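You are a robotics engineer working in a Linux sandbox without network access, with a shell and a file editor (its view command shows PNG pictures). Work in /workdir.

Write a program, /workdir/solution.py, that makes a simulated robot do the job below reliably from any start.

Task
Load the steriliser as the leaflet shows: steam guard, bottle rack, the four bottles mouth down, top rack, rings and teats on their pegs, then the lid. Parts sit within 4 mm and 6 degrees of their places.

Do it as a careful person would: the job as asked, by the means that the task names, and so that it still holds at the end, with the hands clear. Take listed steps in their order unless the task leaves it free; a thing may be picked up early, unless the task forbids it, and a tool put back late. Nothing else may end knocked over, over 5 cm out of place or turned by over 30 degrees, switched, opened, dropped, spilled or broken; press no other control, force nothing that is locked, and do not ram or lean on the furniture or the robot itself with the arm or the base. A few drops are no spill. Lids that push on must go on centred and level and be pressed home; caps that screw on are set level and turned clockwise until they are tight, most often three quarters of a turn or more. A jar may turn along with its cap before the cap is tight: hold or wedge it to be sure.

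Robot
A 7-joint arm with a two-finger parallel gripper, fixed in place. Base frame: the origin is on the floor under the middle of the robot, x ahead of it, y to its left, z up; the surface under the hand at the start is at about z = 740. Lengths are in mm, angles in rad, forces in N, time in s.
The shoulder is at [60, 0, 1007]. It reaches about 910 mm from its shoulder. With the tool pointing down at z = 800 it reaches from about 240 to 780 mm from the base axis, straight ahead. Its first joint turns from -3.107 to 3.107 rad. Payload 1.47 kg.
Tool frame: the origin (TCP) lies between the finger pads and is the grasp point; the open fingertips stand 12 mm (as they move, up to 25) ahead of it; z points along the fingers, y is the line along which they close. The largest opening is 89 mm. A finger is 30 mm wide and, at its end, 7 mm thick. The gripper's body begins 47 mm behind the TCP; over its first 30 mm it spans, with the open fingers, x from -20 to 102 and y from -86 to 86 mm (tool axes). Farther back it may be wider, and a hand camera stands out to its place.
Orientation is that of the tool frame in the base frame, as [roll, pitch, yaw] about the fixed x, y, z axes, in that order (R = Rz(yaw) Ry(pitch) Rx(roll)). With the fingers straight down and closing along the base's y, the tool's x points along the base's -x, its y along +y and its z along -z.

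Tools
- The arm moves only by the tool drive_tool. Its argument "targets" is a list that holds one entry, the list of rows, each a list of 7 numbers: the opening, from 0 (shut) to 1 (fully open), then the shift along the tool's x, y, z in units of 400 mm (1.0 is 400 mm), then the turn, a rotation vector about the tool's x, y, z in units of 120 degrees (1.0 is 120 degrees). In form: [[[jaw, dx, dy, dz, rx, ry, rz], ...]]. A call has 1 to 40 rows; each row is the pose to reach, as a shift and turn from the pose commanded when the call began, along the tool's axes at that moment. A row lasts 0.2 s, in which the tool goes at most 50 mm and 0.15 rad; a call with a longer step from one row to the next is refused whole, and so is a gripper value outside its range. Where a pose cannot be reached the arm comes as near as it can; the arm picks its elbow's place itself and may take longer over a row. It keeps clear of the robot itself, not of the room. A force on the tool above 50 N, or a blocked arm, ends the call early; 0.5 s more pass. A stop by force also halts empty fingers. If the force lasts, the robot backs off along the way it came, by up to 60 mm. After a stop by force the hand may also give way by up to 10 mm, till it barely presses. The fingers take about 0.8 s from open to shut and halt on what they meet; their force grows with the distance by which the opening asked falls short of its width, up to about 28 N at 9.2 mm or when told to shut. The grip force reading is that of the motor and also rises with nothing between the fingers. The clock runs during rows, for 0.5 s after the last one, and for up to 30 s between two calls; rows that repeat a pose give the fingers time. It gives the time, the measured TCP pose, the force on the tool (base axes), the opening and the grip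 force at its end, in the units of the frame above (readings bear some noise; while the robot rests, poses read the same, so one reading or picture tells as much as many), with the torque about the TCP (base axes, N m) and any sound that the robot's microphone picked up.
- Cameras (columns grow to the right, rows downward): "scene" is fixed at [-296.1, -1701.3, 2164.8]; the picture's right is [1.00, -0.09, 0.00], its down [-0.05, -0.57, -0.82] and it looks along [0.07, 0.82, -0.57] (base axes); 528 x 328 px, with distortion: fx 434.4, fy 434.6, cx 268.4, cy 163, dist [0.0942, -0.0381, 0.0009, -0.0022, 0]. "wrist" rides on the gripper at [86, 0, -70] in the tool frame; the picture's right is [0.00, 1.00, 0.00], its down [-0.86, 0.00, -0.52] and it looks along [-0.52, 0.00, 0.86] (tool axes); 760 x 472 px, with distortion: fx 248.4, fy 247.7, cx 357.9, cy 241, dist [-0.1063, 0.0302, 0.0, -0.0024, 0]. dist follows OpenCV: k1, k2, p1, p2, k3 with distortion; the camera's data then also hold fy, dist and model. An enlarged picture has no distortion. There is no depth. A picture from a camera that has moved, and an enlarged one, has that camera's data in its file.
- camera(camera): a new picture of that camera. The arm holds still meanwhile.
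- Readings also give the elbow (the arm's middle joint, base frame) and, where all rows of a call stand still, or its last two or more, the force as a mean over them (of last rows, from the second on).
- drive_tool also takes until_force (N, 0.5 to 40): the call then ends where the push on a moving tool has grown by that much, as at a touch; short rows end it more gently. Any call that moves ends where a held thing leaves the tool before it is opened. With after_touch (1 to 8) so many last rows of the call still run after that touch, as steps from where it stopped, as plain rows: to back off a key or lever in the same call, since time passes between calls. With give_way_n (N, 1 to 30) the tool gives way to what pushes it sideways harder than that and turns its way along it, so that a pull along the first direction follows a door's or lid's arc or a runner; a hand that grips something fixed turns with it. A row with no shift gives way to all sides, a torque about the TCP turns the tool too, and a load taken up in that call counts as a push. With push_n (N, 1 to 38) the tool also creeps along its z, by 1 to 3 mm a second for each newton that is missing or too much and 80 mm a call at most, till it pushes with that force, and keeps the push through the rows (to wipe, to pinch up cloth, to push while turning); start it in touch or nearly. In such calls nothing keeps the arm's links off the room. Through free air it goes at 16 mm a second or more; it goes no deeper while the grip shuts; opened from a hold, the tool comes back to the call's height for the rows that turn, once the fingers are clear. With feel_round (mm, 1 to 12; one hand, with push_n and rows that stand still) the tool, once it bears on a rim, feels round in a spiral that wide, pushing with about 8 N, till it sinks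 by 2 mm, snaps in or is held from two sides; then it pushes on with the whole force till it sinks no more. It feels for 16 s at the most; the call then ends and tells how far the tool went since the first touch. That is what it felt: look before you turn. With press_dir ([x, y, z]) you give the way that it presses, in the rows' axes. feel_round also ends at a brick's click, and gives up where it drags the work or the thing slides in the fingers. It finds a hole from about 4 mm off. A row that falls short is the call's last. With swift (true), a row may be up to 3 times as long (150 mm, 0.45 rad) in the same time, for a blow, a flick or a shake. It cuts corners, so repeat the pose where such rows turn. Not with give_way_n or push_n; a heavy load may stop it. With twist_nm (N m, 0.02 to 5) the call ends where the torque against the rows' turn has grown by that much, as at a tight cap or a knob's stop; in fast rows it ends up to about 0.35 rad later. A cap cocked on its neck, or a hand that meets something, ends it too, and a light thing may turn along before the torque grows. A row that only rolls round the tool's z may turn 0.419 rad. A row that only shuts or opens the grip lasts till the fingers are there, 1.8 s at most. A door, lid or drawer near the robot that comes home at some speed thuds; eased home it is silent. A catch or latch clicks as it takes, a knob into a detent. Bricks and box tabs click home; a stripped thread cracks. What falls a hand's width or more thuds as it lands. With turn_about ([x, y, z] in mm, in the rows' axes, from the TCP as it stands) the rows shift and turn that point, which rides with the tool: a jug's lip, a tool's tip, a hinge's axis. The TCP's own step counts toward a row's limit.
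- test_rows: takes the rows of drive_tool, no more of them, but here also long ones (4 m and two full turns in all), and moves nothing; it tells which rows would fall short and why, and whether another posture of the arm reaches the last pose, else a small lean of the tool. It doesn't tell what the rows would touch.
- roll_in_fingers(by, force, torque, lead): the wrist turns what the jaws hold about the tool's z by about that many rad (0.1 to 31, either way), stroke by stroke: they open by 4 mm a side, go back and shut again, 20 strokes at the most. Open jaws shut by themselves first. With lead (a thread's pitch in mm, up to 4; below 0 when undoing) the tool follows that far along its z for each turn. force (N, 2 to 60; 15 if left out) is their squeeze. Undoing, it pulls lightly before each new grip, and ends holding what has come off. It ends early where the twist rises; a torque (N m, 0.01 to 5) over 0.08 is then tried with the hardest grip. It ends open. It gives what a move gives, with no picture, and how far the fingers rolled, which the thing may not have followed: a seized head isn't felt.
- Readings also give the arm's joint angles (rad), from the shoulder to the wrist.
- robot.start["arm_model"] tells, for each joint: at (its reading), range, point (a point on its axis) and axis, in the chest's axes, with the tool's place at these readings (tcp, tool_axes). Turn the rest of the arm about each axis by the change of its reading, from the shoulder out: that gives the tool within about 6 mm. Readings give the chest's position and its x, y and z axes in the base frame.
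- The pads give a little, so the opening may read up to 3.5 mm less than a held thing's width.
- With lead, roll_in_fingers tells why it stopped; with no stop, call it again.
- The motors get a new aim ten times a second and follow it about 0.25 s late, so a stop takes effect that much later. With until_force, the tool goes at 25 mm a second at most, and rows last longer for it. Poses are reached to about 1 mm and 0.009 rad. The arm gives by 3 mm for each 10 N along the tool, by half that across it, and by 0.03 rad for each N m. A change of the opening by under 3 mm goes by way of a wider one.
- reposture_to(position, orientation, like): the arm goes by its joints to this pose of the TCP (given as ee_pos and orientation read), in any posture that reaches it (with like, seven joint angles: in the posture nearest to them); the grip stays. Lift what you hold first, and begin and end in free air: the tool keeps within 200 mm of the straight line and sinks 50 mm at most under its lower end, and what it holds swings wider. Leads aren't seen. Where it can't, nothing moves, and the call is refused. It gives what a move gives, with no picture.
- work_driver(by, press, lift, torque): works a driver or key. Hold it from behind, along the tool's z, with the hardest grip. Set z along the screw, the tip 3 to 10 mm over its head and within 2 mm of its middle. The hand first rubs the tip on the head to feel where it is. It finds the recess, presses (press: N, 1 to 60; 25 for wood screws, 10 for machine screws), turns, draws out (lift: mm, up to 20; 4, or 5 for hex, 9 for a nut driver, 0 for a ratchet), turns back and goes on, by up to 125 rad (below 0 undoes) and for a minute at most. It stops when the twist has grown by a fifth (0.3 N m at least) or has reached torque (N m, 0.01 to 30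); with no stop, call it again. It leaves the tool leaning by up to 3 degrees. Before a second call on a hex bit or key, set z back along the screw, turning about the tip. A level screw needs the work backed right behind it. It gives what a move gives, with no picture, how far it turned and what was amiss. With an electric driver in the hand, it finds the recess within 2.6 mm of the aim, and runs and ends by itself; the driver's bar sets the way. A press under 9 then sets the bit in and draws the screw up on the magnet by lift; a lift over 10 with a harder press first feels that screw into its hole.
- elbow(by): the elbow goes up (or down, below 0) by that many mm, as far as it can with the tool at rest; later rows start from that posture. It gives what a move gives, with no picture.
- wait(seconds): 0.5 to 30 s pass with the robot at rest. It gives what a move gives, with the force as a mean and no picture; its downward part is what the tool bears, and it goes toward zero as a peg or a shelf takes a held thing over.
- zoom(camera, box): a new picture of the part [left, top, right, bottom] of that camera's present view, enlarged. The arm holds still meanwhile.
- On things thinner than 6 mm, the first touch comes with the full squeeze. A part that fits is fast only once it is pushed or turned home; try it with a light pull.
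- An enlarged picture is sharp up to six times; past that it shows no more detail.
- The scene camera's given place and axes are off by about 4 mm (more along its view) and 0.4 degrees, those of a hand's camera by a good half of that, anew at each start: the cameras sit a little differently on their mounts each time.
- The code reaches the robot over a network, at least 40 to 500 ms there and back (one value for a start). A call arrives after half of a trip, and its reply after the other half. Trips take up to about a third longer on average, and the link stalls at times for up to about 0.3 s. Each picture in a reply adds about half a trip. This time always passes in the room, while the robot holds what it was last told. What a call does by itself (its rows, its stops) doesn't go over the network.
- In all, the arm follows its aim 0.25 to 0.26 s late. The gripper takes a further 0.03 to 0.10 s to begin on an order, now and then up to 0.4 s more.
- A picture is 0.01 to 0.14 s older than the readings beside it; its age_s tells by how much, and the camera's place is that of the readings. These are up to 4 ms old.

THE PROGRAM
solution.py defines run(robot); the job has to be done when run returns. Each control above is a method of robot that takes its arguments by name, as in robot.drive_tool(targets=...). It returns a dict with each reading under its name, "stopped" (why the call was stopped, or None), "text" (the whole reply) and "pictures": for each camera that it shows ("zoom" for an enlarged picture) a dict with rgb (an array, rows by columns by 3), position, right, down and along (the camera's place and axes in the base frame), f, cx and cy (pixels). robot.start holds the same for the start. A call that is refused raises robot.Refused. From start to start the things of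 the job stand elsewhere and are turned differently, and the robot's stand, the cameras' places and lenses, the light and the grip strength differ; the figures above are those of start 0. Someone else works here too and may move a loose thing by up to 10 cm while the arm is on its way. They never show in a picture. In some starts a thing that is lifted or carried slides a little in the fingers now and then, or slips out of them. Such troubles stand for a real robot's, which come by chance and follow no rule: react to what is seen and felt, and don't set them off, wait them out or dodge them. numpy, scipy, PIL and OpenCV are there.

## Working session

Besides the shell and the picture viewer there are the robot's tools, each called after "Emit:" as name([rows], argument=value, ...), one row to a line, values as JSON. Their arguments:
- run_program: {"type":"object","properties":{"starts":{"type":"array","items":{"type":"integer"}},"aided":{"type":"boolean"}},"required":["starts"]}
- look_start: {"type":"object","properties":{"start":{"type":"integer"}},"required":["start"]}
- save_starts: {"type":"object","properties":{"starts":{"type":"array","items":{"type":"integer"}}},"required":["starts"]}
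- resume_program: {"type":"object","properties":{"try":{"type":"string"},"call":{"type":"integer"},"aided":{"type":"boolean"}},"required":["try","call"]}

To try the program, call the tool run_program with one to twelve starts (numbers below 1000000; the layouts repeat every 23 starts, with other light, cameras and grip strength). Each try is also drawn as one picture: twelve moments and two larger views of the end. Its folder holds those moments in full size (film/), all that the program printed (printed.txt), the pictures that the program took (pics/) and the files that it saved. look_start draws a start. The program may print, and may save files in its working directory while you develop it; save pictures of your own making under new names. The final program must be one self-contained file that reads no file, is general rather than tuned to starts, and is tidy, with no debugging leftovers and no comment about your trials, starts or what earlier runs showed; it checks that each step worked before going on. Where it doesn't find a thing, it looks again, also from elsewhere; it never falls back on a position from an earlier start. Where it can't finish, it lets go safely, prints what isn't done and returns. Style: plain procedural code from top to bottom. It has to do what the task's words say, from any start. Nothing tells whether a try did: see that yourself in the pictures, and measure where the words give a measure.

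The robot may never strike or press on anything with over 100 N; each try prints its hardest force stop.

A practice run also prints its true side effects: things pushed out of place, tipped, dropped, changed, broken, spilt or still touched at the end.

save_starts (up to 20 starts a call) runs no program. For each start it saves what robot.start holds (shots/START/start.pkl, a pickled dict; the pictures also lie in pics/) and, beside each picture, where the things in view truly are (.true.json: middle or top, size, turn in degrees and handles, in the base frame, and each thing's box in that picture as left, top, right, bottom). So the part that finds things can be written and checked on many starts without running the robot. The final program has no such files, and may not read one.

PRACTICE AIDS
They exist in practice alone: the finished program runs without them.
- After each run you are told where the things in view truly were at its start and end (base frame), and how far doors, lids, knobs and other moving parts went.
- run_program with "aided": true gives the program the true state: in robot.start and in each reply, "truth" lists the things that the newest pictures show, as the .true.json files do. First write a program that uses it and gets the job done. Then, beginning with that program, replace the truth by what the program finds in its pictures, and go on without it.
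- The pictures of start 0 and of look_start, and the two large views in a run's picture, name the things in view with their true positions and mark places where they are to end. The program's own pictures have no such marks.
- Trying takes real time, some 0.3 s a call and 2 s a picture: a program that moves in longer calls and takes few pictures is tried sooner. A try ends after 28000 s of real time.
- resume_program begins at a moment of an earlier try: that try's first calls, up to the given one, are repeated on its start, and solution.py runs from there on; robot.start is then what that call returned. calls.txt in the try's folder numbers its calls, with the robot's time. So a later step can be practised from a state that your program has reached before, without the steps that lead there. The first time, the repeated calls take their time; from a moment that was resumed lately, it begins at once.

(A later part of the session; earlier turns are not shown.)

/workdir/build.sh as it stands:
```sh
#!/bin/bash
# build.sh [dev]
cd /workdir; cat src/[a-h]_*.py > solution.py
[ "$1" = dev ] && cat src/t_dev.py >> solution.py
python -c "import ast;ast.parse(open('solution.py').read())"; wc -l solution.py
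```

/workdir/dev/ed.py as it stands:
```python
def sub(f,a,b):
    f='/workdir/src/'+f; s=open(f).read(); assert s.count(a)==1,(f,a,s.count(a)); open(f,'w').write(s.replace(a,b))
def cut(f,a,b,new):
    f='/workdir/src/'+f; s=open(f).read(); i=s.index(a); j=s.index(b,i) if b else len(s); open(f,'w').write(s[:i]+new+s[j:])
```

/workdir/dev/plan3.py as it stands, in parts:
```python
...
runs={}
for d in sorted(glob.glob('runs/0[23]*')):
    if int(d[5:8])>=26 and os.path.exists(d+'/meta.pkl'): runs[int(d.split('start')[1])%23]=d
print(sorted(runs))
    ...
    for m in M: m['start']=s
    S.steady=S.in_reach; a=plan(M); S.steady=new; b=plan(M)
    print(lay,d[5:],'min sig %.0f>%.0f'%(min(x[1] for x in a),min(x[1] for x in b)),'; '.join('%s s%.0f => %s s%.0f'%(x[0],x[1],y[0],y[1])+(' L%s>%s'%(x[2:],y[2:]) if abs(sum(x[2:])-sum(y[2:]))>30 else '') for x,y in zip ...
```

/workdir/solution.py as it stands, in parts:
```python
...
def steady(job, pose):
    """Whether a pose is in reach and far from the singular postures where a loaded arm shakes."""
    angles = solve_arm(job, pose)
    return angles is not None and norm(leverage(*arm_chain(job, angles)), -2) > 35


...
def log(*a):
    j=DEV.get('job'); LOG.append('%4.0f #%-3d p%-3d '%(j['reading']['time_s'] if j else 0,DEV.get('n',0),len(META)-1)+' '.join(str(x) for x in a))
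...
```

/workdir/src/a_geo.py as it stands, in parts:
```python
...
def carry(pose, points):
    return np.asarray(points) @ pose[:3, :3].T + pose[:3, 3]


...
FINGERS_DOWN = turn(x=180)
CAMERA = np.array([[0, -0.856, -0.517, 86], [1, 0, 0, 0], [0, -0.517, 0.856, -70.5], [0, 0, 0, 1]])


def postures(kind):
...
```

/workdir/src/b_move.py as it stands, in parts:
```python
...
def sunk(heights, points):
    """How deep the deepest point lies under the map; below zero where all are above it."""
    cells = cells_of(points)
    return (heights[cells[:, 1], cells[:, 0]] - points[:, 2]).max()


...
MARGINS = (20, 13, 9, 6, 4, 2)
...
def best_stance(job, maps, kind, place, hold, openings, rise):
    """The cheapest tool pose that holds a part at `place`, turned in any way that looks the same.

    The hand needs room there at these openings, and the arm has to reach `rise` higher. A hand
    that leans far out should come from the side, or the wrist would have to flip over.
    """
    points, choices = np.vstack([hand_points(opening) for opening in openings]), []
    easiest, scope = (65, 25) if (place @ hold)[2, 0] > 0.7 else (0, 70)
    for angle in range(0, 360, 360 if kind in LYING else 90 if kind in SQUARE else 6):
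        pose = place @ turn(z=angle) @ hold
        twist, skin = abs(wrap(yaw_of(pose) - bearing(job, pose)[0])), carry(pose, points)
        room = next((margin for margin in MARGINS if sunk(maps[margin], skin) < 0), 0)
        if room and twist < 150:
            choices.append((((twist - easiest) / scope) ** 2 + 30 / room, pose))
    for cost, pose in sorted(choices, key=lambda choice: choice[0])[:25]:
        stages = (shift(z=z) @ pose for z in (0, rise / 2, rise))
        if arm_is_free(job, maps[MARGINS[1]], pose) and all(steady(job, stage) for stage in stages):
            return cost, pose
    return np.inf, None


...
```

View /workdir/view/a.png

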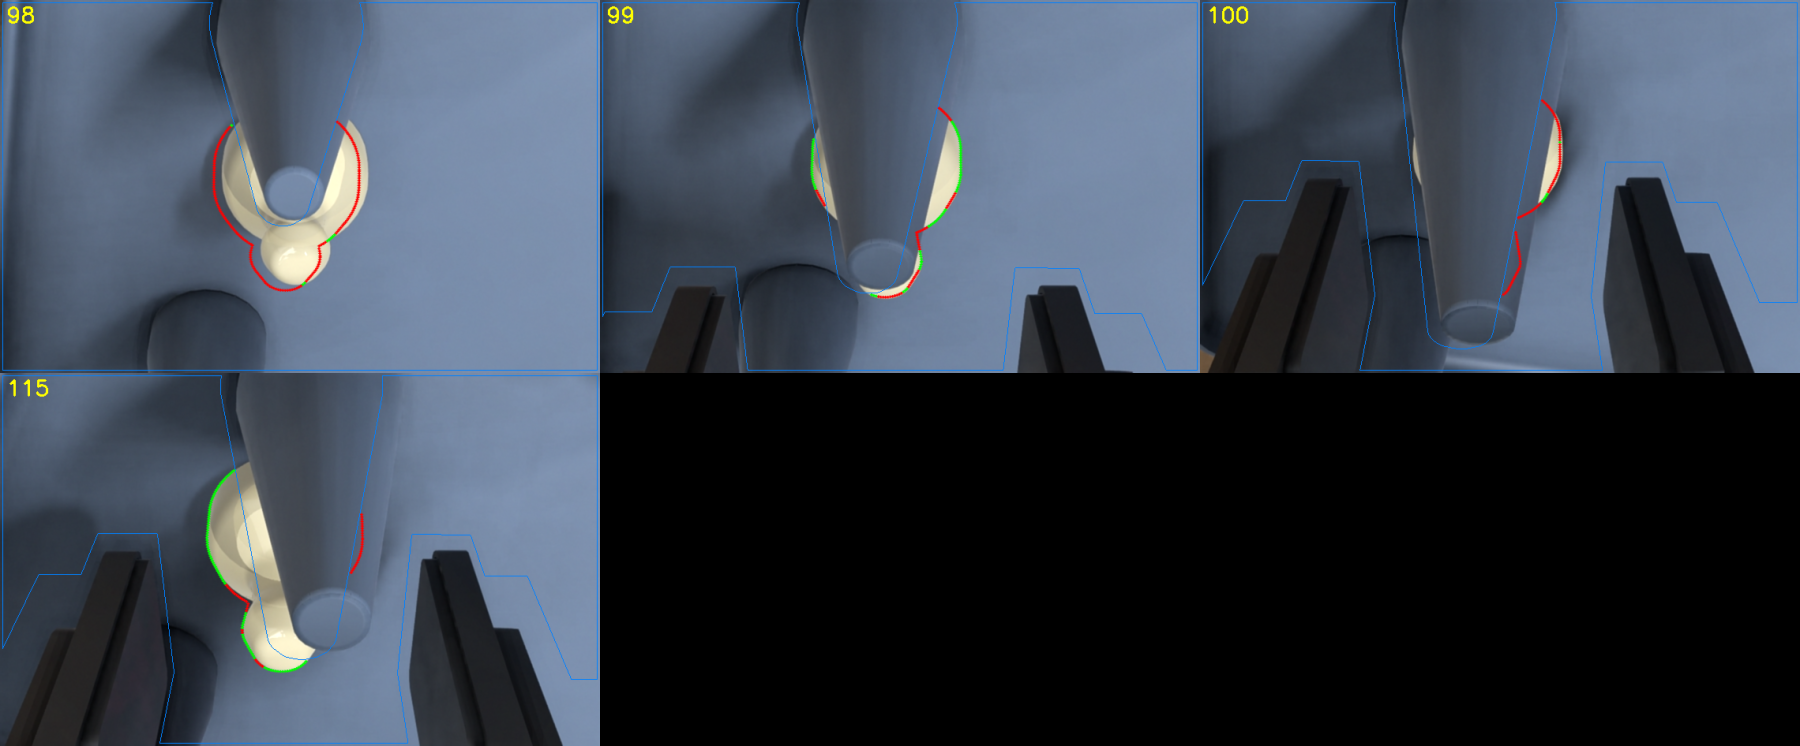

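```bash
cd /workdir; cat src/c_see.py src/d_find.py
```

```text
# ---------------------------------------------------------------- pictures

# Rims inside a thing's outline: +1 where the inside looks more like the thing, -1 where less,
# 0 where it may be either.
RIMS = {
    'base': [(WELL, 0)],
    'bottle': [(circle(23.8, 111), 1), (circle(17.8, 5), -1)],
    'ring': [(circle(12.8, 21), 0)],
    'top rack': [(block(6.55, 0.1, 34.2), 0)],
    'lid': [(block(83.1, 12.5, 0), -1), (SHAPE['lid'][2], 0)],
    'draining tray': [(peg, 0) for peg in SHAPE['draining tray'][1:]],
}


def view_of(shot):
    """The pose of the camera that took a shot."""
    view = shift(*shot['position'])
    axes = np.column_stack([shot['right'], shot['down'], shot['along']])
    view[:3, :3] = Rotation.from_matrix(axes).as_matrix()
    return view


def zoom_box(job, points):
    """The part of the hand camera's plain picture that holds these points."""
    lens = job['robot'].start['pictures']['wrist']
    size = np.array(lens['rgb'].shape[1::-1], float)
    if points is None:
        return [0, 0, int(size[0]), int(size[1])]
    local = carry(inv(tool_pose(job) @ job['mount']), points)
    rays = np.clip(local[:, :2] / np.maximum(local[:, 2:], 20), -1.6, 1.6)
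    spread = (rays ** 2).sum(1, keepdims=True)
    bend = 1 + lens['dist'][0] * spread + lens['dist'][1] * spread ** 2
    pixels = np.clip(rays * bend * lens['f'] + [lens['cx'], lens['cy']], 0, size)
    half = size / 2 * np.clip(((np.ptp(pixels, axis=0) * 1.15 + 40) / size).max(), 1 / 6, 1)
    middle = np.clip((pixels.min(0) + pixels.max(0)) / 2, half, size - half)
    return [int(edge) for edge in np.r_[middle - half, middle + half]]


def make_picture(job, shot, tool, opening):
    """A shot with its place and a mask of what the hand leaves clear."""
    job['mounts'].append(inv(tool) @ view_of(shot))
    job['mount'] = np.mean(job['mounts'], axis=0)
    picture = {'rgb': cv2.GaussianBlur(shot['rgb'].astype(np.float32), (0, 0), 0.7),
               'view': blend(view_of(shot), tool @ job['mount'], 0.5),
               'f': shot['f'], 'centre': (shot['cx'], shot['cy'])}
    picture['tool'] = picture['view'] @ inv(job['mount'])
    picture['clear'] = np.zeros(shot['rgb'].shape[:2], np.uint8)
    picture['clear'][3:-3, 3:-3] = 1
    for piece in hand_pieces(opening):
        cover(job, picture, picture['clear'], carry(picture['tool'], piece))
    return picture


def take_picture(job, points=None):
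    """An undistorted picture from the hand at rest, enlarged round these points."""
    rest(job)
    shot = job['robot'].zoom(camera='wrist', box=zoom_box(job, points))['pictures']['zoom']
    return make_picture(job, shot, tool_pose(job), job['reading']['opening'])


def project(job, picture, points, skew=None):
    """The pixels of points; `skew` is how the camera truly sits against its given place."""
    view = picture['view'] @ (job['skew'] if skew is None else skew)
    local = (np.asarray(points) - view[:3, 3]) @ view[:3, :3]
    return local[..., :2] / np.maximum(local[..., 2:], 5) * picture['f'] + picture['centre']


def cover(job, picture, mask, points):
    """Clear the part of a mask that a convex piece covers."""
    pixels = np.clip(project(job, picture, points), -20000, 20000).astype(np.int32)
    cv2.fillConvexPoly(mask, cv2.convexHull(pixels), 0)


def read(image, pixels):
    pixels = np.clip(pixels, -9, 30000).astype(np.float32)
    return cv2.remap(image, pixels[..., 0], pixels[..., 1], cv2.INTER_LINEAR)


def hand_pieces(opening):
    """Convex pieces that hold all of the hand that its camera sees."""
    inner, tip, pieces = opening / 2, lead(opening), []
    for low, high in (((-16, inner - 1, tip - 40), (16, inner + 8.5, tip + 1.5)),
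                      ((-16, inner, tip - 50), (16, inner + 15, tip - 9)),
                      ((-19, inner - 2, -60), (19, inner + 24, tip - 32)),
                      ((-19, 8, -75), (19, inner + 45, tip - 52))):
        pieces += [corners(low, high), corners(low, high) * [1, -1, 1]]
    return pieces + [corners((-38, -70, -75), (38, 70, -50))]


def likeness(kind, rgb):
    """How much each colour is like that of this kind; pale things go by their darkest channel."""
    kind, logs = kind.split()[-1], 100 * np.log(np.maximum(rgb, 0) + 2)
    red, blue = logs[..., 0] - logs[..., 1], logs[..., 2] - logs[..., 1]
    teal = np.interp(-red, (0, 25, 65), (0, 0.2, 1))
    if kind == 'rack':
        return teal
    if kind == 'guard':
        return np.interp(red - np.maximum(blue, -1.4 * red) / 2, (0, 40, 100), (0, 0.35, 1))
    if kind == 'ring':
        return np.interp(blue + 1.3 * red, (10, 70), (0, 1))
    if kind == 'teat':
        amber = np.exp(-((red - 5) / 12) ** 2 - (np.maximum(abs(blue + 24) - 4, 0) / 10) ** 2)
        return amber - teal / 2
    if kind == 'tray':
        return np.clip((blue - red + 20) / 30, 0, 1)
    return logs.min(-1) / (60 if kind in ('base', 'leaflet') else 25)


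# ---------------------------------------------------------------- measuring by edges


def outline(job, picture, kind, pose):
    """Points of a thing that lie on its edges in this picture, with outward normals and signs."""
    pieces, clear = [(piece, 1) for piece in SHAPE[kind]], picture['clear']
    hulls, found = [], []
    for piece, sign in pieces + RIMS.get(kind, []):
        pixels = project(job, picture, carry(pose, piece)).astype(np.float32)
        order = cv2.convexHull(pixels, returnPoints=False).ravel()
        order = np.r_[order, order[0]]
        hulls.append(pixels[order])
        marks = np.r_[0, np.cumsum(norm(np.diff(pixels[order], axis=0), axis=1) + 1e-6)]
        along = np.arange(0.5, marks[-1], max(3.0, marks[-1] / 240))
        side = np.searchsorted(marks, along) - 1
        share = ((along - marks[side]) / np.diff(marks)[side])[:, None]
        first, second = order[side], order[side + 1]
        normals = (pixels[second] - pixels[first])[:, ::-1] * [1, -1] / np.diff(marks)[side, None]
        found.append(np.c_[piece[first] * (1 - share) + piece[second] * share, normals,
                           np.full(len(side), sign), np.full(len(side), len(found) < len(pieces))])
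    found = np.vstack(found)
    if len(found) == 0:
        return found[:, :3], found[:, 3:5], found[:, 5]
    pixels, bare = project(job, picture, carry(pose, found[:, :3])), np.ones_like(clear)
    for hull in hulls[:len(pieces)]:
        cv2.fillConvexPoly(bare, np.clip(hull * 8, -1e6, 1e6).astype(np.int32), 0, shift=3)
    keep = (read(bare, (pixels + 2 * found[:, 3:5])[None])[0] > 0) | (found[:, 6] == 0)
    keep &= read(clear, pixels[None] + np.array([-3, 0, 3])[:, None, None] * found[:, 3:5]).all(0)
    return found[keep, :3], found[keep, 3:5], found[keep, 5]


def find_edges(job, picture, kind, pose, reach):
    """For each visible point of the outline, the best edge within `reach` pixels across it."""
    points, normals, signs = outline(job, picture, kind, pose)
    if len(points) == 0:
        return points, normals, normals, np.zeros(0, bool)
    pixels = project(job, picture, carry(pose, points))
    steps = np.arange(-2 * int(reach + 4), 2 * int(reach + 4) + 1) / 2
    lines = pixels[:, None] + steps[:, None] * normals[:, None]
    beside = (normals[:, ::-1] * [1, -1])[:, None]
    colours = np.mean([read(picture['rgb'], lines + step * beside) for step in (-1.5, 0, 1.5)], 0)
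    like = likeness(kind, colours / job['cast'])
    brightness = colours.mean((1, 2))[:, None] + 20
    jump = norm(colours[:, 8:-4] - colours[:, 4:-8], axis=2) / brightness
    before, at, after = jump[:, :-2], jump[:, 1:-1], jump[:, 2:]
    fall = (like[:, 1:-13] - like[:, 13:-1]) * signs[:, None]
    fall[signs == 0] = 1
    steps, clear = steps[7:-7], read(picture['clear'], lines)[:, 7:-7]
    score = np.sqrt(at) * np.clip(fall, 0, 0.6) * (1 - 0.4 * (steps / (reach + 2)) ** 2)
    score *= clear * (at >= before) * (at > after) * (at > 0.035) * (fall > 0.12)
    best = np.arange(len(points)), score.argmax(1)
    between = (after - before)[best] / (4 * (2 * at - before - after)[best] + 1e-9)
    offset = steps[best[1]] + np.clip(between, -0.25, 0.25)
    return points, normals, pixels + offset[:, None] * normals, score.max(1) > 0


def nudge(values):
    return shift(*values[:3]) @ turn(*values[3:])


def nudged(job, pose, pivot, values):
    """A thing's pose and the camera's skew, each changed by six of the values."""
    moved = pose @ shift(z=pivot) @ nudge(values[:6]) @ shift(z=-pivot)
    return moved, job['skew'] @ nudge(values[6:])


def misses(job, pictures, edges, pose, skew):
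    """How many pixels each point of the outline lies off the edge that was found for it."""
    return np.concatenate([
        ((project(job, picture, carry(pose, points), skew) - seen) * normals).sum(1)
        for picture, (points, normals, seen, _) in zip(pictures, edges)])


def fit(job, pictures, kind, pose, spread, reach, pivot=0.0, skew_spread=(0,) * 6):
    """Move a thing's pose, and with `skew_spread` the camera's, until its edges lie on those seen.

    `spread` tells how far each may go along and about its own axes, turning at height `pivot`;
    `reach` is how far off the edges may be at first. Gives the pose, the share of the visible
    outline that agrees with it, and the camera's skew.
    """
    spread = np.r_[spread, skew_spread].astype(float)
    free, values = np.flatnonzero(spread), np.zeros(12)
    middle = carry(pose, (0, 0, HEIGHT[kind] / 2))
    scales = np.array([shot['f'] / norm(shot['view'][:3, 3] - middle) for shot in pictures])
    for stage in reach * np.array([1, 0.6, 0.35, 0.2, 0.1, 0, 0]):
        moved, skew = nudged(job, pose, pivot, values)
        reaches = np.clip(stage * scales, 2.5, 60)
        edges = [find_edges(dict(job, skew=skew), picture, kind, moved, pixels)
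                 for picture, pixels in zip(pictures, reaches)]
        good, counts = np.concatenate([edge[3] for edge in edges]), [len(edge[3]) for edge in edges]
        if good.sum() < 12:
            return pose, 0.0, job['skew']
        widths = np.repeat(reaches, counts)
        for narrowing in (1.5, 3, 4):
            miss, *beside = (misses(job, pictures, edges, *nudged(job, pose, pivot, values + step))
                             for step in (0, *0.01 * np.eye(12)[free]))
            slope = (beside - miss) / 0.01
            weighted = slope * good / (1 + (miss * narrowing / widths) ** 2) ** 2 / widths ** 2
            values[free] -= np.linalg.solve(weighted @ slope.T + np.diag(spread[free] ** -2.0),
                                            weighted @ miss + values[free] / spread[free] ** 2)
    moved, skew = nudged(job, pose, pivot, values)
    near = np.repeat(np.maximum(1.5, 0.7 * scales), counts)
    return moved, np.mean(good & (abs(misses(job, pictures, edges, moved, skew)) < near)), skew


# ---------------------------------------------------------------- finding things


def shadow(kind):
    """The outline of a kind as seen from straight above, at half its height."""
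    hull = cv2.convexHull(np.vstack(SHAPE[kind])[:, :2].astype(np.float32))[:, 0]
    return np.c_[hull, np.full(len(hull), HEIGHT[kind] / 2)]


# The plainest level outline of each kind, how far to either side of it the colours are compared,
# and the turn after which it looks the same.
CONTOURS = {
    'leaflet': (np.array([[-218, 20, 6], [-210, 0, 6], [210, 0, 6], [218, 20, 6]]), 10, 360),
    'rack tray': (oblong(175, 185, 13, 6), 10, 180),
    'draining tray': (oblong(160, 130, 14, 6), 10, 180),
    'base': (block(90, 18, 50), 6, 90),
    'lid': (block(85.8, 15, 173), 7, 90),
    'rack': (block(75, 16, 6), 6, 90),
    'top rack': (block(75, 16, 6), 6, 90),
    'bottle': (circle(24.5, 112), 5, 0),
    'guard': (circle(30, 6), 6, 0),
    'ring': (circle(23, 14), 6, 0),
    'teat': (circle(13, 10), 6, 0),
    **{kind: (shadow(kind), 6, 360) for kind in LYING},
}


def steepness(picture, points):
    """How steeply a picture looks down on points: 1 from straight above."""
    rays = picture['view'][:3, 3] - points
    return rays[..., 2] / norm(rays, axis=-1)


def likeness_map(job, pictures, kind, plane):
    """How much each point of a level grid looks like this kind; NaN where no picture shows it."""
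    total, views = 0.0, 0.0
    for picture in pictures:
        pixels = project(job, picture, plane)
        weight = read(picture['clear'], pixels) * steepness(picture, plane) ** 6
        total = total + weight * likeness(kind, read(picture['rgb'], pixels) / job['cast'])
        views = views + weight
    return np.where(views > 0, total / (views + 1e-9), np.nan).astype(np.float32)


def probes(kind):
    """Level points just inside a kind's contour, and their partners just outside it."""
    contour, band, _ = CONTOURS[kind]
    loop = contour[:, :2] if kind == 'leaflet' else np.vstack([contour, contour[:1]])[:, :2]
    marks = np.r_[0, np.cumsum(norm(np.diff(loop, axis=0), axis=1))]
    along = np.linspace(0.015, 0.985, 24) * marks[-1]
    points, ahead = (np.column_stack([np.interp(along + step, marks, loop[:, k]) for k in (0, 1)])
                     for step in (0, 1))
    normals = (ahead - points)[:, ::-1] * [1, -1]
    return np.array([points - band * normals, points + band * normals])


def sweep(job, pictures, kind, middle, half, count):
    """The `count` upright poses within `half` of `middle` at which a kind's contour shows best."""
    contour, band, period = CONTOURS[kind]
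    cell = band / 2
    rim = int((np.hypot(contour[:, 0], contour[:, 1]).max() + band) / cell) + 1
    span = cell * np.arange(-int(half / cell) - rim, int(half / cell) + rim + 1)
    plane = np.dstack([*np.meshgrid(middle[0] + span, middle[1] + span),
                       np.full((len(span),) * 2, middle[2] + contour[0, 2])])
    like, pairs = likeness_map(job, pictures, kind, plane), probes(kind)
    size, yaws, scores = len(span) - 2 * rim, np.arange(0, period + 1e-3, 4.5), []
    for yaw in yaws:
        sides = rim + np.round(pairs @ turn(z=yaw)[:2, :2].T / cell).astype(int)
        inner, outer = (np.array([like[j:j + size, i:i + size] for i, j in side]) for side in sides)
        falls = np.clip(inner - outer, -0.3, 0.6)
        falls[np.isnan(falls)] = 0
        scores.append(falls.mean(0) - 0.4 * falls.std(0))
    best = cv2.GaussianBlur(np.max(scores, 0), (0, 0), 0.7)
    rows, columns = np.nonzero((best == cv2.dilate(best, np.ones((13, 13)))) & (best > 0.02))
    return [(best[j, i], shift(*plane[j + rim, i + rim, :2], middle[2])
             @ turn(z=yaws[np.argmax([score[j, i] for score in scores])]))
            for _, j, i in sorted(zip(-best[rows, columns], rows, columns))[:count]]
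```

```bash
cd /workdir/dev; export OMP_NUM_THREADS=1; python - <<'E'
from ed import *
sub('a_geo.py','''[0, -0.517, 0.856, -70.5], [0, 0, 0, 1]])
''','''[0, -0.517, 0.856, -70.5], [0, 0, 0, 1]])
SIGHT_LINE = np.linspace(CAMERA[:3, 3], (0, 0, 22), 13)[:9]
''')
sub('b_move.py','''    that leans far out should come from the side, or the wrist would have to flip over.
''','''    that leans far out should come from the side, or the wrist would have to flip over, and
    nothing should stand between the camera and the fingertips.
''')
sub('b_move.py','''            choices.append((((twist - easiest) / scope) ** 2 + 30 / room, pose))
''','''            blind = sunk(maps[MARGINS[3]], carry(pose, SIGHT_LINE)) > 0
            choices.append((((twist - easiest) / scope) ** 2 + 30 / room + 3 * blind, pose))
''')
E
cd /workdir; sed -e "s/if int(d\[5:8\])>=26/if int(d[5:8])>=48/; s#runs/0\[23\]\*#runs/04*#; s/S.steady=S.in_reach; a=plan(M); S.steady=new; b=plan(M)/S.SIGHT_LINE=SIGHT_LINE[:1]; a=plan(M); S.SIGHT_LINE=SIGHT_LINE; b=plan(M)/" dev/plan3.py > dev/plan4.py; time python dev/plan4.py
```

```text
[1, 4, 8, 9, 10, 11, 13, 14, 15, 19]
1 048_start185 min sig 35>35 
4 048_start188 min sig 45>45 te:c1 l-10/-55>-1 s84 => te:c0 l10/125>-1 s84
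8 048_start192 min sig 40>40 
9 048_start193 min sig 45>45 
10 048_start194 min sig 41>41 
11 048_start195 min sig 36>36 
13 048_start174 min sig 42>42 
14 048_start198 min sig 44>44 
15 048_start176 min sig 40>40 
19 048_start180 min sig 57>57 
real	2m51.767s
user	2m47.378s
sys	0m4.137s
```

```bash
cd /workdir; ./build.sh; awk 'length>100' solution.py; cp solution.py solution_049.py
cat > dev/brief.sh <<'E'
for d in runs/$1*; do echo "== $d stock=$(grep -c '> take_stock' $d/log.txt) stand=$(grep -c '> stand_at' $d/log.txt) feel=$(grep -c '> feel_in' $d/log.txt) lower=$(grep -c '> lower' $d/log.txt) take=$(grep -c '> take ' $d/log.txt)"; grep -B1 -E 'STOP|TEXT|SHORT|< (take|put|check_seat) (False|None)' $d/log.txt | grep -v '^--' | cut -c1-150; done
E
./build.sh dev
```

```text
1496 solution.py
1555 solution.py
```

Emit:
run_program(starts=[177,178,179,181,182,183,184,186,187,189,190,191], aided=true)

```text
start 177: the program ran to its end; ended at 895 s after 696 calls; force stops 0; side effects: none; picture: runs/049_start177/film.png
truly, at the start (base frame, mm): steriliser base middle [572.0, 71.0, 769.0], turned 165.0 degrees; steam guard middle [656.0, 253.0, 753.0], turned 57.0 degrees; bottle rack middle [418.0, 287.0, 817.0], turned -90.0 degrees; top rack middle [418.0, 463.0, 761.0], turned -90.0 degrees; steriliser lid middle [603.0, 450.0, 848.0], turned -90.0 degrees; washed bottle middle [716.0, -285.0, 796.0], turned 180.0 degrees; washed ring middle [347.0, 0.0, 750.0], turned 7.0 degrees; washed teat middle [336.0, -114.0, 758.0], turned 75.0 degrees; washed bottle middle [589.0, -217.0, 800.0], turned -115.0 degrees; washed ring middle [599.0, -142.0, 754.0], turned -166.0 degrees; washed teat middle [676.0, -183.0, 758.0], turned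 -155.0 degrees; washed bottle middle [412.0, 77.0, 796.0], turned 6.0 degrees; washed ring middle [492.0, -478.0, 750.0], turned 24.0 degrees; washed teat middle [512.0, -244.0, 762.0], turned 92.0 degrees; washed bottle middle [763.0, -396.0, 796.0], turned 87.0 degrees; washed ring middle [406.0, -194.0, 754.0], turned -81.0 degrees
truly, at the end (base frame, mm): steriliser base middle [572.0, 71.0, 769.0], turned 165.0 degrees; bottle rack middle [572.0, 72.0, 863.0], turned -105.0 degrees; top rack middle [572.0, 71.0, 929.0], turned 166.0 degrees; steriliser lid middle [573.0, 72.0, 894.0], turned -105.0 degrees; washed bottle middle [601.0, 20.0, 851.0], turned 171.0 degrees; washed ring middle [539.0, 130.0, 926.0], turned 34.0 degrees; washed teat middle [626.0, 59.0, 934.0], turned 164.0 degrees; washed bottle middle [521.0, 41.0, 851.0], turned -70.0 degrees; washed ring middle [515.0, 38.0, 926.0], turned -12.0 degrees; washed teat middle [519.0, 87.0, 934.0], turned -80.0 degrees; washed ring middle [629.0, 106.0, 926.0], turned 100.0 degrees; washed teat middle [559.0, 19.0, 934.0], turned 107.0 degrees; washed ring middle [606.0, 15.0, 926.0], turned -65.0 degrees; washed teat middle [587.0, 126.0, 934.0], turned -149.0 degrees

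start 178: the program ran to its end; ended at 1028 s after 692 calls; force stops 0; side effects: none; picture: runs/049_start178/film.png
truly, at the start (base frame, mm): steriliser base middle [465.0, 269.0, 769.0], turned -83.0 degrees; steam guard middle [564.0, 493.0, 753.0], turned -93.0 degrees; bottle rack middle [368.0, 487.0, 817.0], turned -90.0 degrees; top rack middle [368.0, 663.0, 761.0], turned -90.0 degrees; steriliser lid middle [553.0, 650.0, 848.0], turned -90.0 degrees; washed bottle middle [298.0, -4.0, 796.0], turned 102.0 degrees; washed ring middle [626.0, 6.0, 750.0], turned 76.0 degrees; washed bottle middle [622.0, 188.0, 796.0], turned 168.0 degrees; washed ring middle [660.0, -258.0, 750.0], turned -67.0 degrees; washed teat middle [322.0, 249.0, 758.0], turned -7.0 degrees; washed bottle middle [269.0, 92.0, 796.0], turned 42.0 degrees; washed ring middle [410.0, -134.0, 754.0], turned -4.0 degrees; washed teat middle [670.0, -125.0, 758.0], turned -58.0 degrees; washed bottle middle [415.0, -299.0, 796.0], turned 112.0 degrees; washed ring middle [436.0, 11.0, 754.0], turned 172.0 degrees; washed teat middle [306.0, -162.0, 758.0], turned -17.0 degrees
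truly, at the end (base frame, mm): steriliser base middle [465.0, 269.0, 769.0], turned -83.0 degrees; bottle rack middle [464.0, 270.0, 863.0], turned -173.0 degrees; top rack middle [464.0, 270.0, 929.0], turned -175.0 degrees; steriliser lid middle [466.0, 270.0, 894.0], turned -84.0 degrees; washed bottle middle [427.0, 223.0, 851.0], turned 151.0 degrees; washed ring middle [422.0, 220.0, 926.0], turned 111.0 degrees; washed teat middle [468.0, 216.0, 934.0], turned 133.0 degrees; washed bottle middle [510.0, 232.0, 851.0], turned 157.0 degrees; washed ring middle [508.0, 321.0, 926.0], turned 4.0 degrees; washed teat middle [459.0, 326.0, 934.0], turned -8.0 degrees; washed ring middle [515.0, 228.0, 926.0], turned 125.0 degrees; washed teat middle [518.0, 276.0, 934.0], turned 31.0 degrees; washed ring middle [412.0, 314.0, 926.0], turned -147.0 degrees; washed teat middle [408.0, 266.0, 934.0], turned 103.0 degrees

start 179: the program ran to its end; ended at 913 s after 772 calls; force stops 0; side effects: none; picture: runs/049_start179/film.png
truly, at the start (base frame, mm): steriliser base middle [571.0, 68.0, 769.0], turned -102.0 degrees; steam guard middle [632.0, 261.0, 753.0], turned -122.0 degrees; bottle rack middle [417.0, 288.0, 817.0], turned -90.0 degrees; top rack middle [419.0, 464.0, 761.0], turned -90.0 degrees; steriliser lid middle [604.0, 450.0, 848.0], turned -90.0 degrees; washed bottle middle [408.0, -109.0, 800.0], turned 12.0 degrees; washed ring middle [316.0, -77.0, 750.0], turned 55.0 degrees; washed teat middle [354.0, -193.0, 758.0], turned -152.0 degrees; washed bottle middle [694.0, -288.0, 796.0], turned 164.0 degrees; washed ring middle [365.0, 133.0, 750.0], turned -170.0 degrees; washed teat middle [353.0, -273.0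, 758.0], turned 83.0 degrees; washed bottle middle [688.0, -92.0, 796.0], turned -160.0 degrees; washed ring middle [329.0, -405.0, 750.0], turned -16.0 degrees; washed teat middle [495.0, -252.0, 762.0], turned -76.0 degrees; washed bottle middle [552.0, -499.0, 796.0], turned -4.0 degrees; washed ring middle [542.0, -188.0, 754.0], turned -159.0 degrees
truly, at the end (base frame, mm): steriliser base middle [571.0, 68.0, 769.0], turned -102.0 degrees; bottle rack middle [571.0, 70.0, 863.0], turned -102.0 degrees; top rack middle [571.0, 70.0, 929.0], turned 168.0 degrees; steriliser lid middle [571.0, 70.0, 894.0], turned -102.0 degrees; washed bottle middle [521.0, 38.0, 851.0], turned 59.0 degrees; washed ring middle [607.0, 15.0, 926.0], turned 98.0 degrees; washed teat middle [559.0, 15.0, 934.0], turned -122.0 degrees; washed ring middle [625.0, 106.0, 926.0], turned 112.0 degrees; washed teat middle [517.0, 83.0, 934.0], turned -155.0 degrees; washed ring middle [516.0, 35.0, 926.0], turned -11.0 degrees; washed teat middle [582.0, 123.0, 934.0], turned -39.0 degrees; washed bottle middle [604.0, 21.0, 851.0], turned 15.0 degrees; washed ring middle [533.0, 125.0, 926.0], turned -98.0 degrees; washed teat middle [625.0, 60.0, 934.0], turned 90.0 degrees

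start 181: the program ran to its end; ended at 781 s after 642 calls; force stops 0; side effects: none; picture: runs/049_start181/film.png
truly, at the start (base frame, mm): steriliser base middle [530.0, 215.0, 769.0], turned -89.0 degrees; steam guard middle [676.0, 174.0, 749.0], turned 3.0 degrees; bottle rack middle [408.0, 434.0, 817.0], turned -93.0 degrees; top rack middle [418.0, 609.0, 761.0], turned -93.0 degrees; steriliser lid middle [602.0, 586.0, 848.0], turned -93.0 degrees; washed bottle middle [421.0, -93.0, 800.0], turned 7.0 degrees; washed ring middle [659.0, -39.0, 750.0], turned -95.0 degrees; washed teat middle [394.0, 294.0, 758.0], turned -68.0 degrees; washed bottle middle [415.0, 19.0, 800.0], turned 148.0 degrees; washed ring middle [337.0, 198.0, 750.0], turned 153.0 degrees; washed teat middle [712.0, 77.0, 758.0], turned -49.0 degrees; washed bottle middle [591.0, -154.0, 800.0], turned -89.0 degrees; washed ring middle [560.0, -320.0, 750.0], turned 34.0 degrees; washed teat middle [320.0, -187.0, 758.0], turned 117.0 degrees; washed bottle middle [342.0, -67.0, 796.0], turned 103.0 degrees; washed ring middle [739.0, -137.0, 750.0], turned 19.0 degrees
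truly, at the end (base frame, mm): steriliser base middle [530.0, 215.0, 769.0], turned -89.0 degrees; bottle rack middle [529.0, 216.0, 863.0], turned -179.0 degrees; top rack middle [529.0, 216.0, 929.0], turned -178.0 degrees; steriliser lid middle [530.0, 216.0, 894.0], turned -179.0 degrees; washed ring middle [480.0, 261.0, 926.0], turned -57.0 degrees; washed teat middle [526.0, 271.0, 934.0], turned 143.0 degrees; washed ring middle [573.0, 265.0, 926.0], turned -170.0 degrees; washed teat middle [531.0, 161.0, 934.0], turned -41.0 degrees; washed bottle middle [488.0, 174.0, 851.0], turned -22.0 degrees; washed ring middle [577.0, 171.0, 926.0], turned 108.0 degrees; washed teat middle [583.0, 220.0, 934.0], turned -132.0 degrees; washed bottle middle [572.0, 174.0, 851.0], turned 122.0 degrees; washed ring middle [483.0, 168.0, 926.0], turned -10.0 degrees; washed teat middle [475.0, 214.0, 934.0], turned 31.0 degrees

start 182: the program ran to its end; ended at 754 s after 677 calls; force stops 0; side effects: none; picture: runs/049_start182/film.png
truly, at the start (base frame, mm): steriliser base middle [487.0, 158.0, 769.0], turned 89.0 degrees; steam guard middle [531.0, 348.0, 753.0], turned 73.0 degrees; bottle rack middle [359.0, 398.0, 817.0], turned -94.0 degrees; top rack middle [371.0, 573.0, 761.0], turned -94.0 degrees; steriliser lid middle [554.0, 548.0, 848.0], turned -94.0 degrees; washed bottle middle [322.0, 100.0, 796.0], turned -99.0 degrees; washed ring middle [651.0, 43.0, 750.0], turned 41.0 degrees; washed teat middle [473.0, -353.0, 758.0], turned -61.0 degrees; washed bottle middle [279.0, -82.0, 796.0], turned 10.0 degrees; washed ring middle [629.0, -318.0, 750.0], turned 34.0 degrees; washed teat middle [355.0, 232.0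, 758.0], turned 180.0 degrees; washed bottle middle [617.0, -100.0, 796.0], turned 49.0 degrees; washed ring middle [521.0, -200.0, 754.0], turned -41.0 degrees; washed teat middle [287.0, -352.0, 758.0], turned 46.0 degrees; washed bottle middle [651.0, -181.0, 796.0], turned 169.0 degrees; washed ring middle [409.0, -42.0, 754.0], turned 112.0 degrees
truly, at the end (base frame, mm): steriliser base middle [487.0, 158.0, 769.0], turned 89.0 degrees; bottle rack middle [486.0, 158.0, 863.0], turned 179.0 degrees; top rack middle [486.0, 158.0, 929.0], turned 180.0 degrees; steriliser lid middle [488.0, 157.0, 894.0], turned -91.0 degrees; washed bottle middle [527.0, 115.0, 851.0], turned 147.0 degrees; washed ring middle [532.0, 110.0, 926.0], turned 16.0 degrees; washed teat middle [431.0, 160.0, 934.0], turned 64.0 degrees; washed ring middle [439.0, 205.0, 926.0], turned 106.0 degrees; washed teat middle [541.0, 159.0, 934.0], turned -133.0 degrees; washed bottle middle [443.0, 118.0, 851.0], turned 103.0 degrees; washed ring middle [438.0, 112.0, 926.0], turned 85.0 degrees; washed teat middle [487.0, 213.0, 934.0], turned 119.0 degrees; washed ring middle [533.0, 204.0, 926.0], turned 82.0 degrees; washed teat middle [486.0, 103.0, 934.0], turned -18.0 degrees

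start 183: the program ran to its end; ended at 796 s after 634 calls; force stops 0; side effects: none; picture: runs/049_start183/film.png
truly, at the start (base frame, mm): steriliser base middle [450.0, 352.0, 769.0], turned -41.0 degrees; steam guard middle [405.0, 523.0, 753.0], turned 114.0 degrees; bottle rack middle [234.0, 428.0, 817.0], turned -45.0 degrees; top rack middle [110.0, 552.0, 761.0], turned -45.0 degrees; steriliser lid middle [250.0, 674.0, 848.0], turned -45.0 degrees; washed bottle middle [715.0, 324.0, 796.0], turned -71.0 degrees; washed ring middle [445.0, 105.0, 750.0], turned 79.0 degrees; washed bottle middle [555.0, 228.0, 800.0], turned 72.0 degrees; washed ring middle [701.0, 1.0, 754.0], turned 142.0 degrees; washed bottle middle [701.0, 166.0, 800.0], turned 111.0 degrees; washed ring middle [564.0, 470.0, 750.0], turned 152.0 degrees; washed bottle middle [876.0, 178.0, 796.0], turned -79.0 degrees; washed ring middle [503.0, 44.0, 750.0], turned 123.0 degrees; washed teat middle [568.0, -37.0, 758.0], turned 37.0 degrees; rack tray middle [240.0, 559.0, 746.0], turned -45.0 degrees
truly, at the end (base frame, mm): steriliser base middle [450.0, 352.0, 769.0], turned -41.0 degrees; bottle rack middle [450.0, 351.0, 863.0], turned -40.0 degrees; top rack middle [450.0, 351.0, 929.0], turned -131.0 degrees; steriliser lid middle [450.0, 351.0, 894.0], turned -40.0 degrees; washed bottle middle [510.0, 355.0, 851.0], turned -88.0 degrees; washed ring middle [383.0, 347.0, 926.0], turned 114.0 degrees; washed teat middle [414.0, 309.0, 934.0], turned -147.0 degrees; washed bottle middle [391.0, 345.0, 851.0], turned 92.0 degrees; washed ring middle [455.0, 284.0, 926.0], turned 179.0 degrees; washed teat middle [491.0, 314.0, 934.0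], turned -150.0 degrees; washed ring middle [517.0, 354.0, 926.0], turned -159.0 degrees; washed teat middle [486.0, 392.0, 934.0], turned -109.0 degrees; washed bottle middle [455.0, 292.0, 851.0], turned 0.0 degrees; washed ring middle [446.0, 417.0, 926.0], turned 87.0 degrees; washed teat middle [410.0, 387.0, 934.0], turned 92.0 degrees

start 184: the program ran to its end; ended at 800 s after 604 calls; force stops 0; side effects: none; picture: runs/049_start184/film.png
truly, at the start (base frame, mm): steriliser base middle [518.0, 214.0, 769.0], turned -86.0 degrees; steam guard middle [618.0, 390.0, 753.0], turned -120.0 degrees; bottle rack middle [405.0, 453.0, 817.0], turned -95.0 degrees; top rack middle [422.0, 628.0, 761.0], turned -95.0 degrees; steriliser lid middle [605.0, 598.0, 848.0], turned -95.0 degrees; washed bottle middle [689.0, 119.0, 796.0], turned 105.0 degrees; washed ring middle [693.0, -35.0, 750.0], turned -51.0 degrees; washed teat middle [318.0, -83.0, 758.0], turned -100.0 degrees; washed bottle middle [510.0, -135.0, 800.0], turned 153.0 degrees; washed ring middle [347.0, 141.0, 750.0], turned 79.0 degrees; washed teat middle [327.0, -142.0, 758.0], turned -65.0 degrees; washed bottle middle [472.0, -330.0, 796.0], turned 151.0 degrees; washed ring middle [687.0, -297.0, 750.0], turned 135.0 degrees; washed teat middle [722.0, -111.0, 758.0], turned 143.0 degrees; washed bottle middle [340.0, -1.0, 796.0], turned -113.0 degrees; washed ring middle [725.0, -202.0, 750.0], turned 128.0 degrees
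truly, at the end (base frame, mm): steriliser base middle [518.0, 214.0, 769.0], turned -86.0 degrees; bottle rack middle [519.0, 215.0, 863.0], turned -176.0 degrees; top rack middle [519.0, 216.0, 929.0], turned -176.0 degrees; steriliser lid middle [519.0, 213.0, 894.0], turned -86.0 degrees; washed bottle middle [565.0, 176.0, 851.0], turned 66.0 degrees; washed ring middle [468.0, 259.0, 926.0], turned 14.0 degrees; washed teat middle [515.0, 271.0, 934.0], turned -88.0 degrees; washed ring middle [570.0, 173.0, 926.0], turned 23.0 degrees; washed teat middle [524.0, 161.0, 934.0], turned -26.0 degrees; washed bottle middle [481.0, 171.0, 851.0], turned -122.0 degrees; washed ring middle [477.0, 166.0, 926.0], turned 121.0 degrees; washed teat middle [464.0, 212.0, 934.0], turned -115.0 degrees; washed ring middle [563.0, 266.0, 926.0], turned 168.0 degrees; washed teat middle [574.0, 220.0, 934.0], turned 34.0 degrees

start 186: the program ran to its end; ended at 796 s after 693 calls; force stops 0; side effects: none; picture: runs/049_start186/film.png
truly, at the start (base frame, mm): steriliser base middle [544.0, 112.0, 769.0], turned -88.0 degrees; steam guard middle [657.0, 313.0, 753.0], turned -11.0 degrees; bottle rack middle [419.0, 333.0, 817.0], turned -89.0 degrees; top rack middle [417.0, 509.0, 761.0], turned -89.0 degrees; steriliser lid middle [603.0, 498.0, 848.0], turned -89.0 degrees; washed bottle middle [401.0, -61.0, 800.0], turned 170.0 degrees; washed ring middle [389.0, 154.0, 750.0], turned -129.0 degrees; washed teat middle [665.0, -94.0, 758.0], turned -30.0 degrees; washed bottle middle [495.0, -274.0, 800.0], turned -136.0 degrees; washed ring middle [497.0, -171.0, 754.0], turned 37.0 degrees; washed teat middle [315.0, -236.0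, 758.0], turned -86.0 degrees; washed bottle middle [580.0, -209.0, 800.0], turned -90.0 degrees; washed ring middle [711.0, -234.0, 750.0], turned -87.0 degrees; washed bottle middle [677.0, -22.0, 796.0], turned 5.0 degrees; washed ring middle [575.0, -401.0, 750.0], turned -104.0 degrees; draining tray middle [500.0, -170.0, 772.0], turned -90.0 degrees
truly, at the end (base frame, mm): steriliser base middle [544.0, 112.0, 769.0], turned -88.0 degrees; bottle rack middle [544.0, 113.0, 863.0], turned -88.0 degrees; top rack middle [544.0, 113.0, 929.0], turned -177.0 degrees; steriliser lid middle [545.0, 113.0, 894.0], turned -88.0 degrees; washed bottle middle [501.0, 153.0, 851.0], turned 171.0 degrees; washed ring middle [592.0, 68.0, 926.0], turned 120.0 degrees; washed teat middle [488.0, 110.0, 934.0], turned 69.0 degrees; washed ring middle [499.0, 65.0, 926.0], turned 33.0 degrees; washed teat middle [540.0, 169.0, 934.0], turned -29.0 degrees; washed bottle middle [505.0, 69.0, 851.0], turned -16.0 degrees; washed ring middle [493.0, 158.0, 926.0], turned -25.0 degrees; washed teat middle [597.0, 116.0, 934.0], turned -96.0 degrees; washed bottle middle [587.0, 72.0, 851.0], turned -36.0 degrees; washed ring middle [589.0, 162.0, 926.0], turned -107.0 degrees; washed teat middle [546.0, 57.0, 934.0], turned -176.0 degrees

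start 187: the program ran to its end; ended at 834 s after 719 calls; force stops 0; side effects: none; picture: runs/049_start187/film.png
truly, at the start (base frame, mm): steriliser base middle [309.0, 330.0, 769.0], turned 33.0 degrees; steam guard middle [297.0, 563.0, 753.0], turned 171.0 degrees; bottle rack middle [128.0, 463.0, 817.0], turned -45.0 degrees; top rack middle [4.0, 588.0, 761.0], turned -45.0 degrees; steriliser lid middle [144.0, 709.0, 848.0], turned -45.0 degrees; washed bottle middle [544.0, 194.0, 800.0], turned -82.0 degrees; washed ring middle [509.0, 413.0, 750.0], turned 131.0 degrees; washed teat middle [429.0, 481.0, 758.0], turned -140.0 degrees; washed bottle middle [355.0, 93.0, 796.0], turned 72.0 degrees; washed ring middle [610.0, 69.0, 754.0], turned -67.0 degrees; washed teat middle [753.0, 38.0, 758.0], turned -119.0 degrees; washed bottle middle [678.0, 328.0, 796.0], turned -50.0 degrees; washed ring middle [676.0, -68.0, 750.0], turned -111.0 degrees; washed teat middle [609.0, 169.0, 762.0], turned -46.0 degrees; washed bottle middle [789.0, 191.0, 796.0], turned 44.0 degrees; washed ring middle [431.0, 40.0, 750.0], turned 124.0 degrees
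truly, at the end (base frame, mm): steriliser base middle [309.0, 330.0, 769.0], turned 33.0 degrees; bottle rack middle [310.0, 331.0, 863.0], turned -58.0 degrees; top rack middle [310.0, 331.0, 929.0], turned -149.0 degrees; steriliser lid middle [310.0, 332.0, 894.0], turned -58.0 degrees; washed ring middle [245.0, 347.0, 926.0], turned 131.0 degrees; washed teat middle [356.0, 360.0, 934.0], turned -85.0 degrees; washed bottle middle [297.0, 273.0, 851.0], turned 133.0 degrees; washed ring middle [326.0, 397.0, 926.0], turned -30.0 degrees; washed teat middle [338.0, 284.0, 934.0], turned -87.0 degrees; washed bottle middle [369.0, 317.0, 851.0], turned -90.0 degrees; washed ring middle [294.0, 267.0, 926.0], turned -115.0 degrees; washed teat middle [283.0, 378.0, 934.0], turned -57.0 degrees; washed ring middle [375.0, 316.0, 926.0], turned 161.0 degrees; washed teat middle [262.0, 303.0, 934.0], turned 3.0 degrees

start 189: the program ran to its end; ended at 737 s after 638 calls; force stops 0; side effects: none; picture: runs/049_start189/film.png
truly, at the start (base frame, mm): steriliser base middle [614.0, 236.0, 769.0], turned 176.0 degrees; steam guard middle [639.0, 460.0, 753.0], turned 8.0 degrees; bottle rack middle [418.0, 437.0, 817.0], turned -90.0 degrees; top rack middle [418.0, 613.0, 761.0], turned -90.0 degrees; steriliser lid middle [603.0, 600.0, 848.0], turned -90.0 degrees; washed bottle middle [688.0, 88.0, 796.0], turned -83.0 degrees; washed ring middle [476.0, -81.0, 754.0], turned 64.0 degrees; washed teat middle [596.0, -65.0, 762.0], turned -6.0 degrees; washed bottle middle [407.0, -203.0, 800.0], turned -12.0 degrees; washed ring middle [331.0, -40.0, 750.0], turned 0.0 degrees; washed teat middle [528.0, -192.0, 762.0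], turned 115.0 degrees; washed bottle middle [327.0, 39.0, 796.0], turned -164.0 degrees; washed ring middle [682.0, -64.0, 750.0], turned 4.0 degrees; washed teat middle [434.0, -1.0, 762.0], turned 106.0 degrees; washed bottle middle [673.0, -268.0, 796.0], turned -94.0 degrees; washed ring middle [728.0, -159.0, 750.0], turned 13.0 degrees
truly, at the end (base frame, mm): steriliser base middle [614.0, 236.0, 769.0], turned 176.0 degrees; bottle rack middle [612.0, 236.0, 863.0], turned 176.0 degrees; top rack middle [612.0, 236.0, 929.0], turned 175.0 degrees; steriliser lid middle [615.0, 236.0, 894.0], turned -94.0 degrees; washed bottle middle [651.0, 191.0, 851.0], turned -93.0 degrees; washed ring middle [569.0, 288.0, 926.0], turned 114.0 degrees; washed teat middle [609.0, 182.0, 934.0], turned 75.0 degrees; washed ring middle [562.0, 194.0, 926.0], turned -35.0 degrees; washed teat middle [667.0, 233.0, 934.0], turned -165.0 degrees; washed bottle middle [567.0, 198.0, 851.0], turned -133.0 degrees; washed ring middle [662.0, 280.0, 926.0], turned -43.0 degrees; washed teat middle [617.0, 292.0, 934.0], turned 119.0 degrees; washed bottle middle [574.0, 282.0, 851.0], turned -87.0 degrees; washed ring middle [656.0, 187.0, 926.0], turned 63.0 degrees; washed teat middle [558.0, 242.0, 934.0], turned -155.0 degrees

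start 190: the program ran to its end; ended at 1184 s after 858 calls; force stops 0; side effects: none; picture: runs/049_start190/film.png
truly, at the start (base frame, mm): steriliser base middle [379.0, 450.0, 769.0], turned -131.0 degrees; steam guard middle [303.0, 676.0, 753.0], turned 133.0 degrees; bottle rack middle [128.0, 534.0, 817.0], turned -45.0 degrees; top rack middle [4.0, 658.0, 761.0], turned -45.0 degrees; steriliser lid middle [144.0, 780.0, 848.0], turned -45.0 degrees; washed bottle middle [563.0, 494.0, 796.0], turned 51.0 degrees; washed ring middle [652.0, 367.0, 750.0], turned 85.0 degrees; washed teat middle [164.0, 360.0, 758.0], turned 131.0 degrees; washed bottle middle [296.0, 306.0, 796.0], turned 122.0 degrees; washed ring middle [658.0, 163.0, 754.0], turned -48.0 degrees; washed bottle middle [752.0, 145.0, 796.0], turned 166.0 degrees; washed ring middle [673.0, -6.0, 750.0], turned -65.0 degrees; washed bottle middle [800.0, 348.0, 796.0], turned 73.0 degrees; washed ring middle [541.0, 338.0, 754.0], turned -46.0 degrees; rack tray middle [134.0, 665.0, 746.0], turned -45.0 degrees
truly, at the end (base frame, mm): steriliser base middle [379.0, 450.0, 769.0], turned -131.0 degrees; bottle rack middle [380.0, 450.0, 863.0], turned -41.0 degrees; top rack middle [380.0, 450.0, 929.0], turned -130.0 degrees; steriliser lid middle [380.0, 451.0, 894.0], turned -41.0 degrees; washed bottle middle [440.0, 456.0, 851.0], turned 59.0 degrees; washed ring middle [445.0, 456.0, 926.0], turned 142.0 degrees; washed teat middle [416.0, 492.0, 934.0], turned -173.0 degrees; washed bottle middle [386.0, 391.0, 851.0], turned -172.0 degrees; washed ring middle [313.0, 444.0, 926.0], turned -87.0 degrees; washed teat middle [422.0, 415.0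, 934.0], turned -23.0 degrees; washed bottle middle [322.0, 444.0, 851.0], turned -168.0 degrees; washed ring middle [386.0, 383.0, 926.0], turned -57.0 degrees; washed teat middle [339.0, 486.0, 934.0], turned -159.0 degrees; washed ring middle [373.0, 517.0, 926.0], turned -176.0 degrees; washed teat middle [347.0, 408.0, 934.0], turned 30.0 degrees

start 191: the program ran to its end; ended at 988 s after 686 calls; force stops 0; side effects: none; picture: runs/049_start191/film.png
truly, at the start (base frame, mm): steriliser base middle [346.0, 308.0, 769.0], turned 116.0 degrees; steam guard middle [274.0, 571.0, 753.0], turned -69.0 degrees; bottle rack middle [163.0, 428.0, 817.0], turned -45.0 degrees; top rack middle [39.0, 552.0, 761.0], turned -45.0 degrees; steriliser lid middle [179.0, 674.0, 848.0], turned -45.0 degrees; washed bottle middle [545.0, 221.0, 800.0], turned -101.0 degrees; washed ring middle [548.0, 428.0, 750.0], turned 9.0 degrees; washed teat middle [500.0, 148.0, 762.0], turned -118.0 degrees; washed bottle middle [618.0, 370.0, 796.0], turned 141.0 degrees; washed ring middle [687.0, 254.0, 750.0], turned 13.0 degrees; washed teat middle [539.0, -86.0, 758.0], turned 25.0 degrees; washed bottle middle [718.0, -35.0, 796.0], turned -138.0 degrees; washed ring middle [403.0, 73.0, 750.0], turned 108.0 degrees; washed teat middle [786.0, 12.0, 758.0], turned 121.0 degrees; washed bottle middle [857.0, 226.0, 796.0], turned 140.0 degrees; washed ring middle [478.0, -24.0, 750.0], turned 80.0 degrees
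truly, at the end (base frame, mm): steriliser base middle [346.0, 308.0, 769.0], turned 116.0 degrees; bottle rack middle [346.0, 309.0, 863.0], turned -64.0 degrees; top rack middle [347.0, 309.0, 929.0], turned -155.0 degrees; steriliser lid middle [345.0, 309.0, 894.0], turned -64.0 degrees; washed ring middle [408.0, 286.0, 926.0], turned 41.0 degrees; washed teat middle [296.0, 286.0, 934.0], turned -27.0 degrees; washed bottle middle [402.0, 289.0, 851.0], turned 131.0 degrees; washed ring middle [285.0, 332.0, 926.0], turned 32.0 degrees; washed teat middle [370.0, 260.0, 934.0], turned 64.0 degrees; washed bottle middle [328.0, 254.0, 851.0], turned -63.0 degrees; washed ring middle [324.0, 247.0, 926.0], turned 62.0 degrees; washed teat middle [323.0, 359.0, 934.0], turned 159.0 degrees; washed ring middle [370.0, 372.0, 926.0], turned 34.0 degrees; washed teat middle [397.0, 333.0, 934.0], turned -66.0 degrees
```

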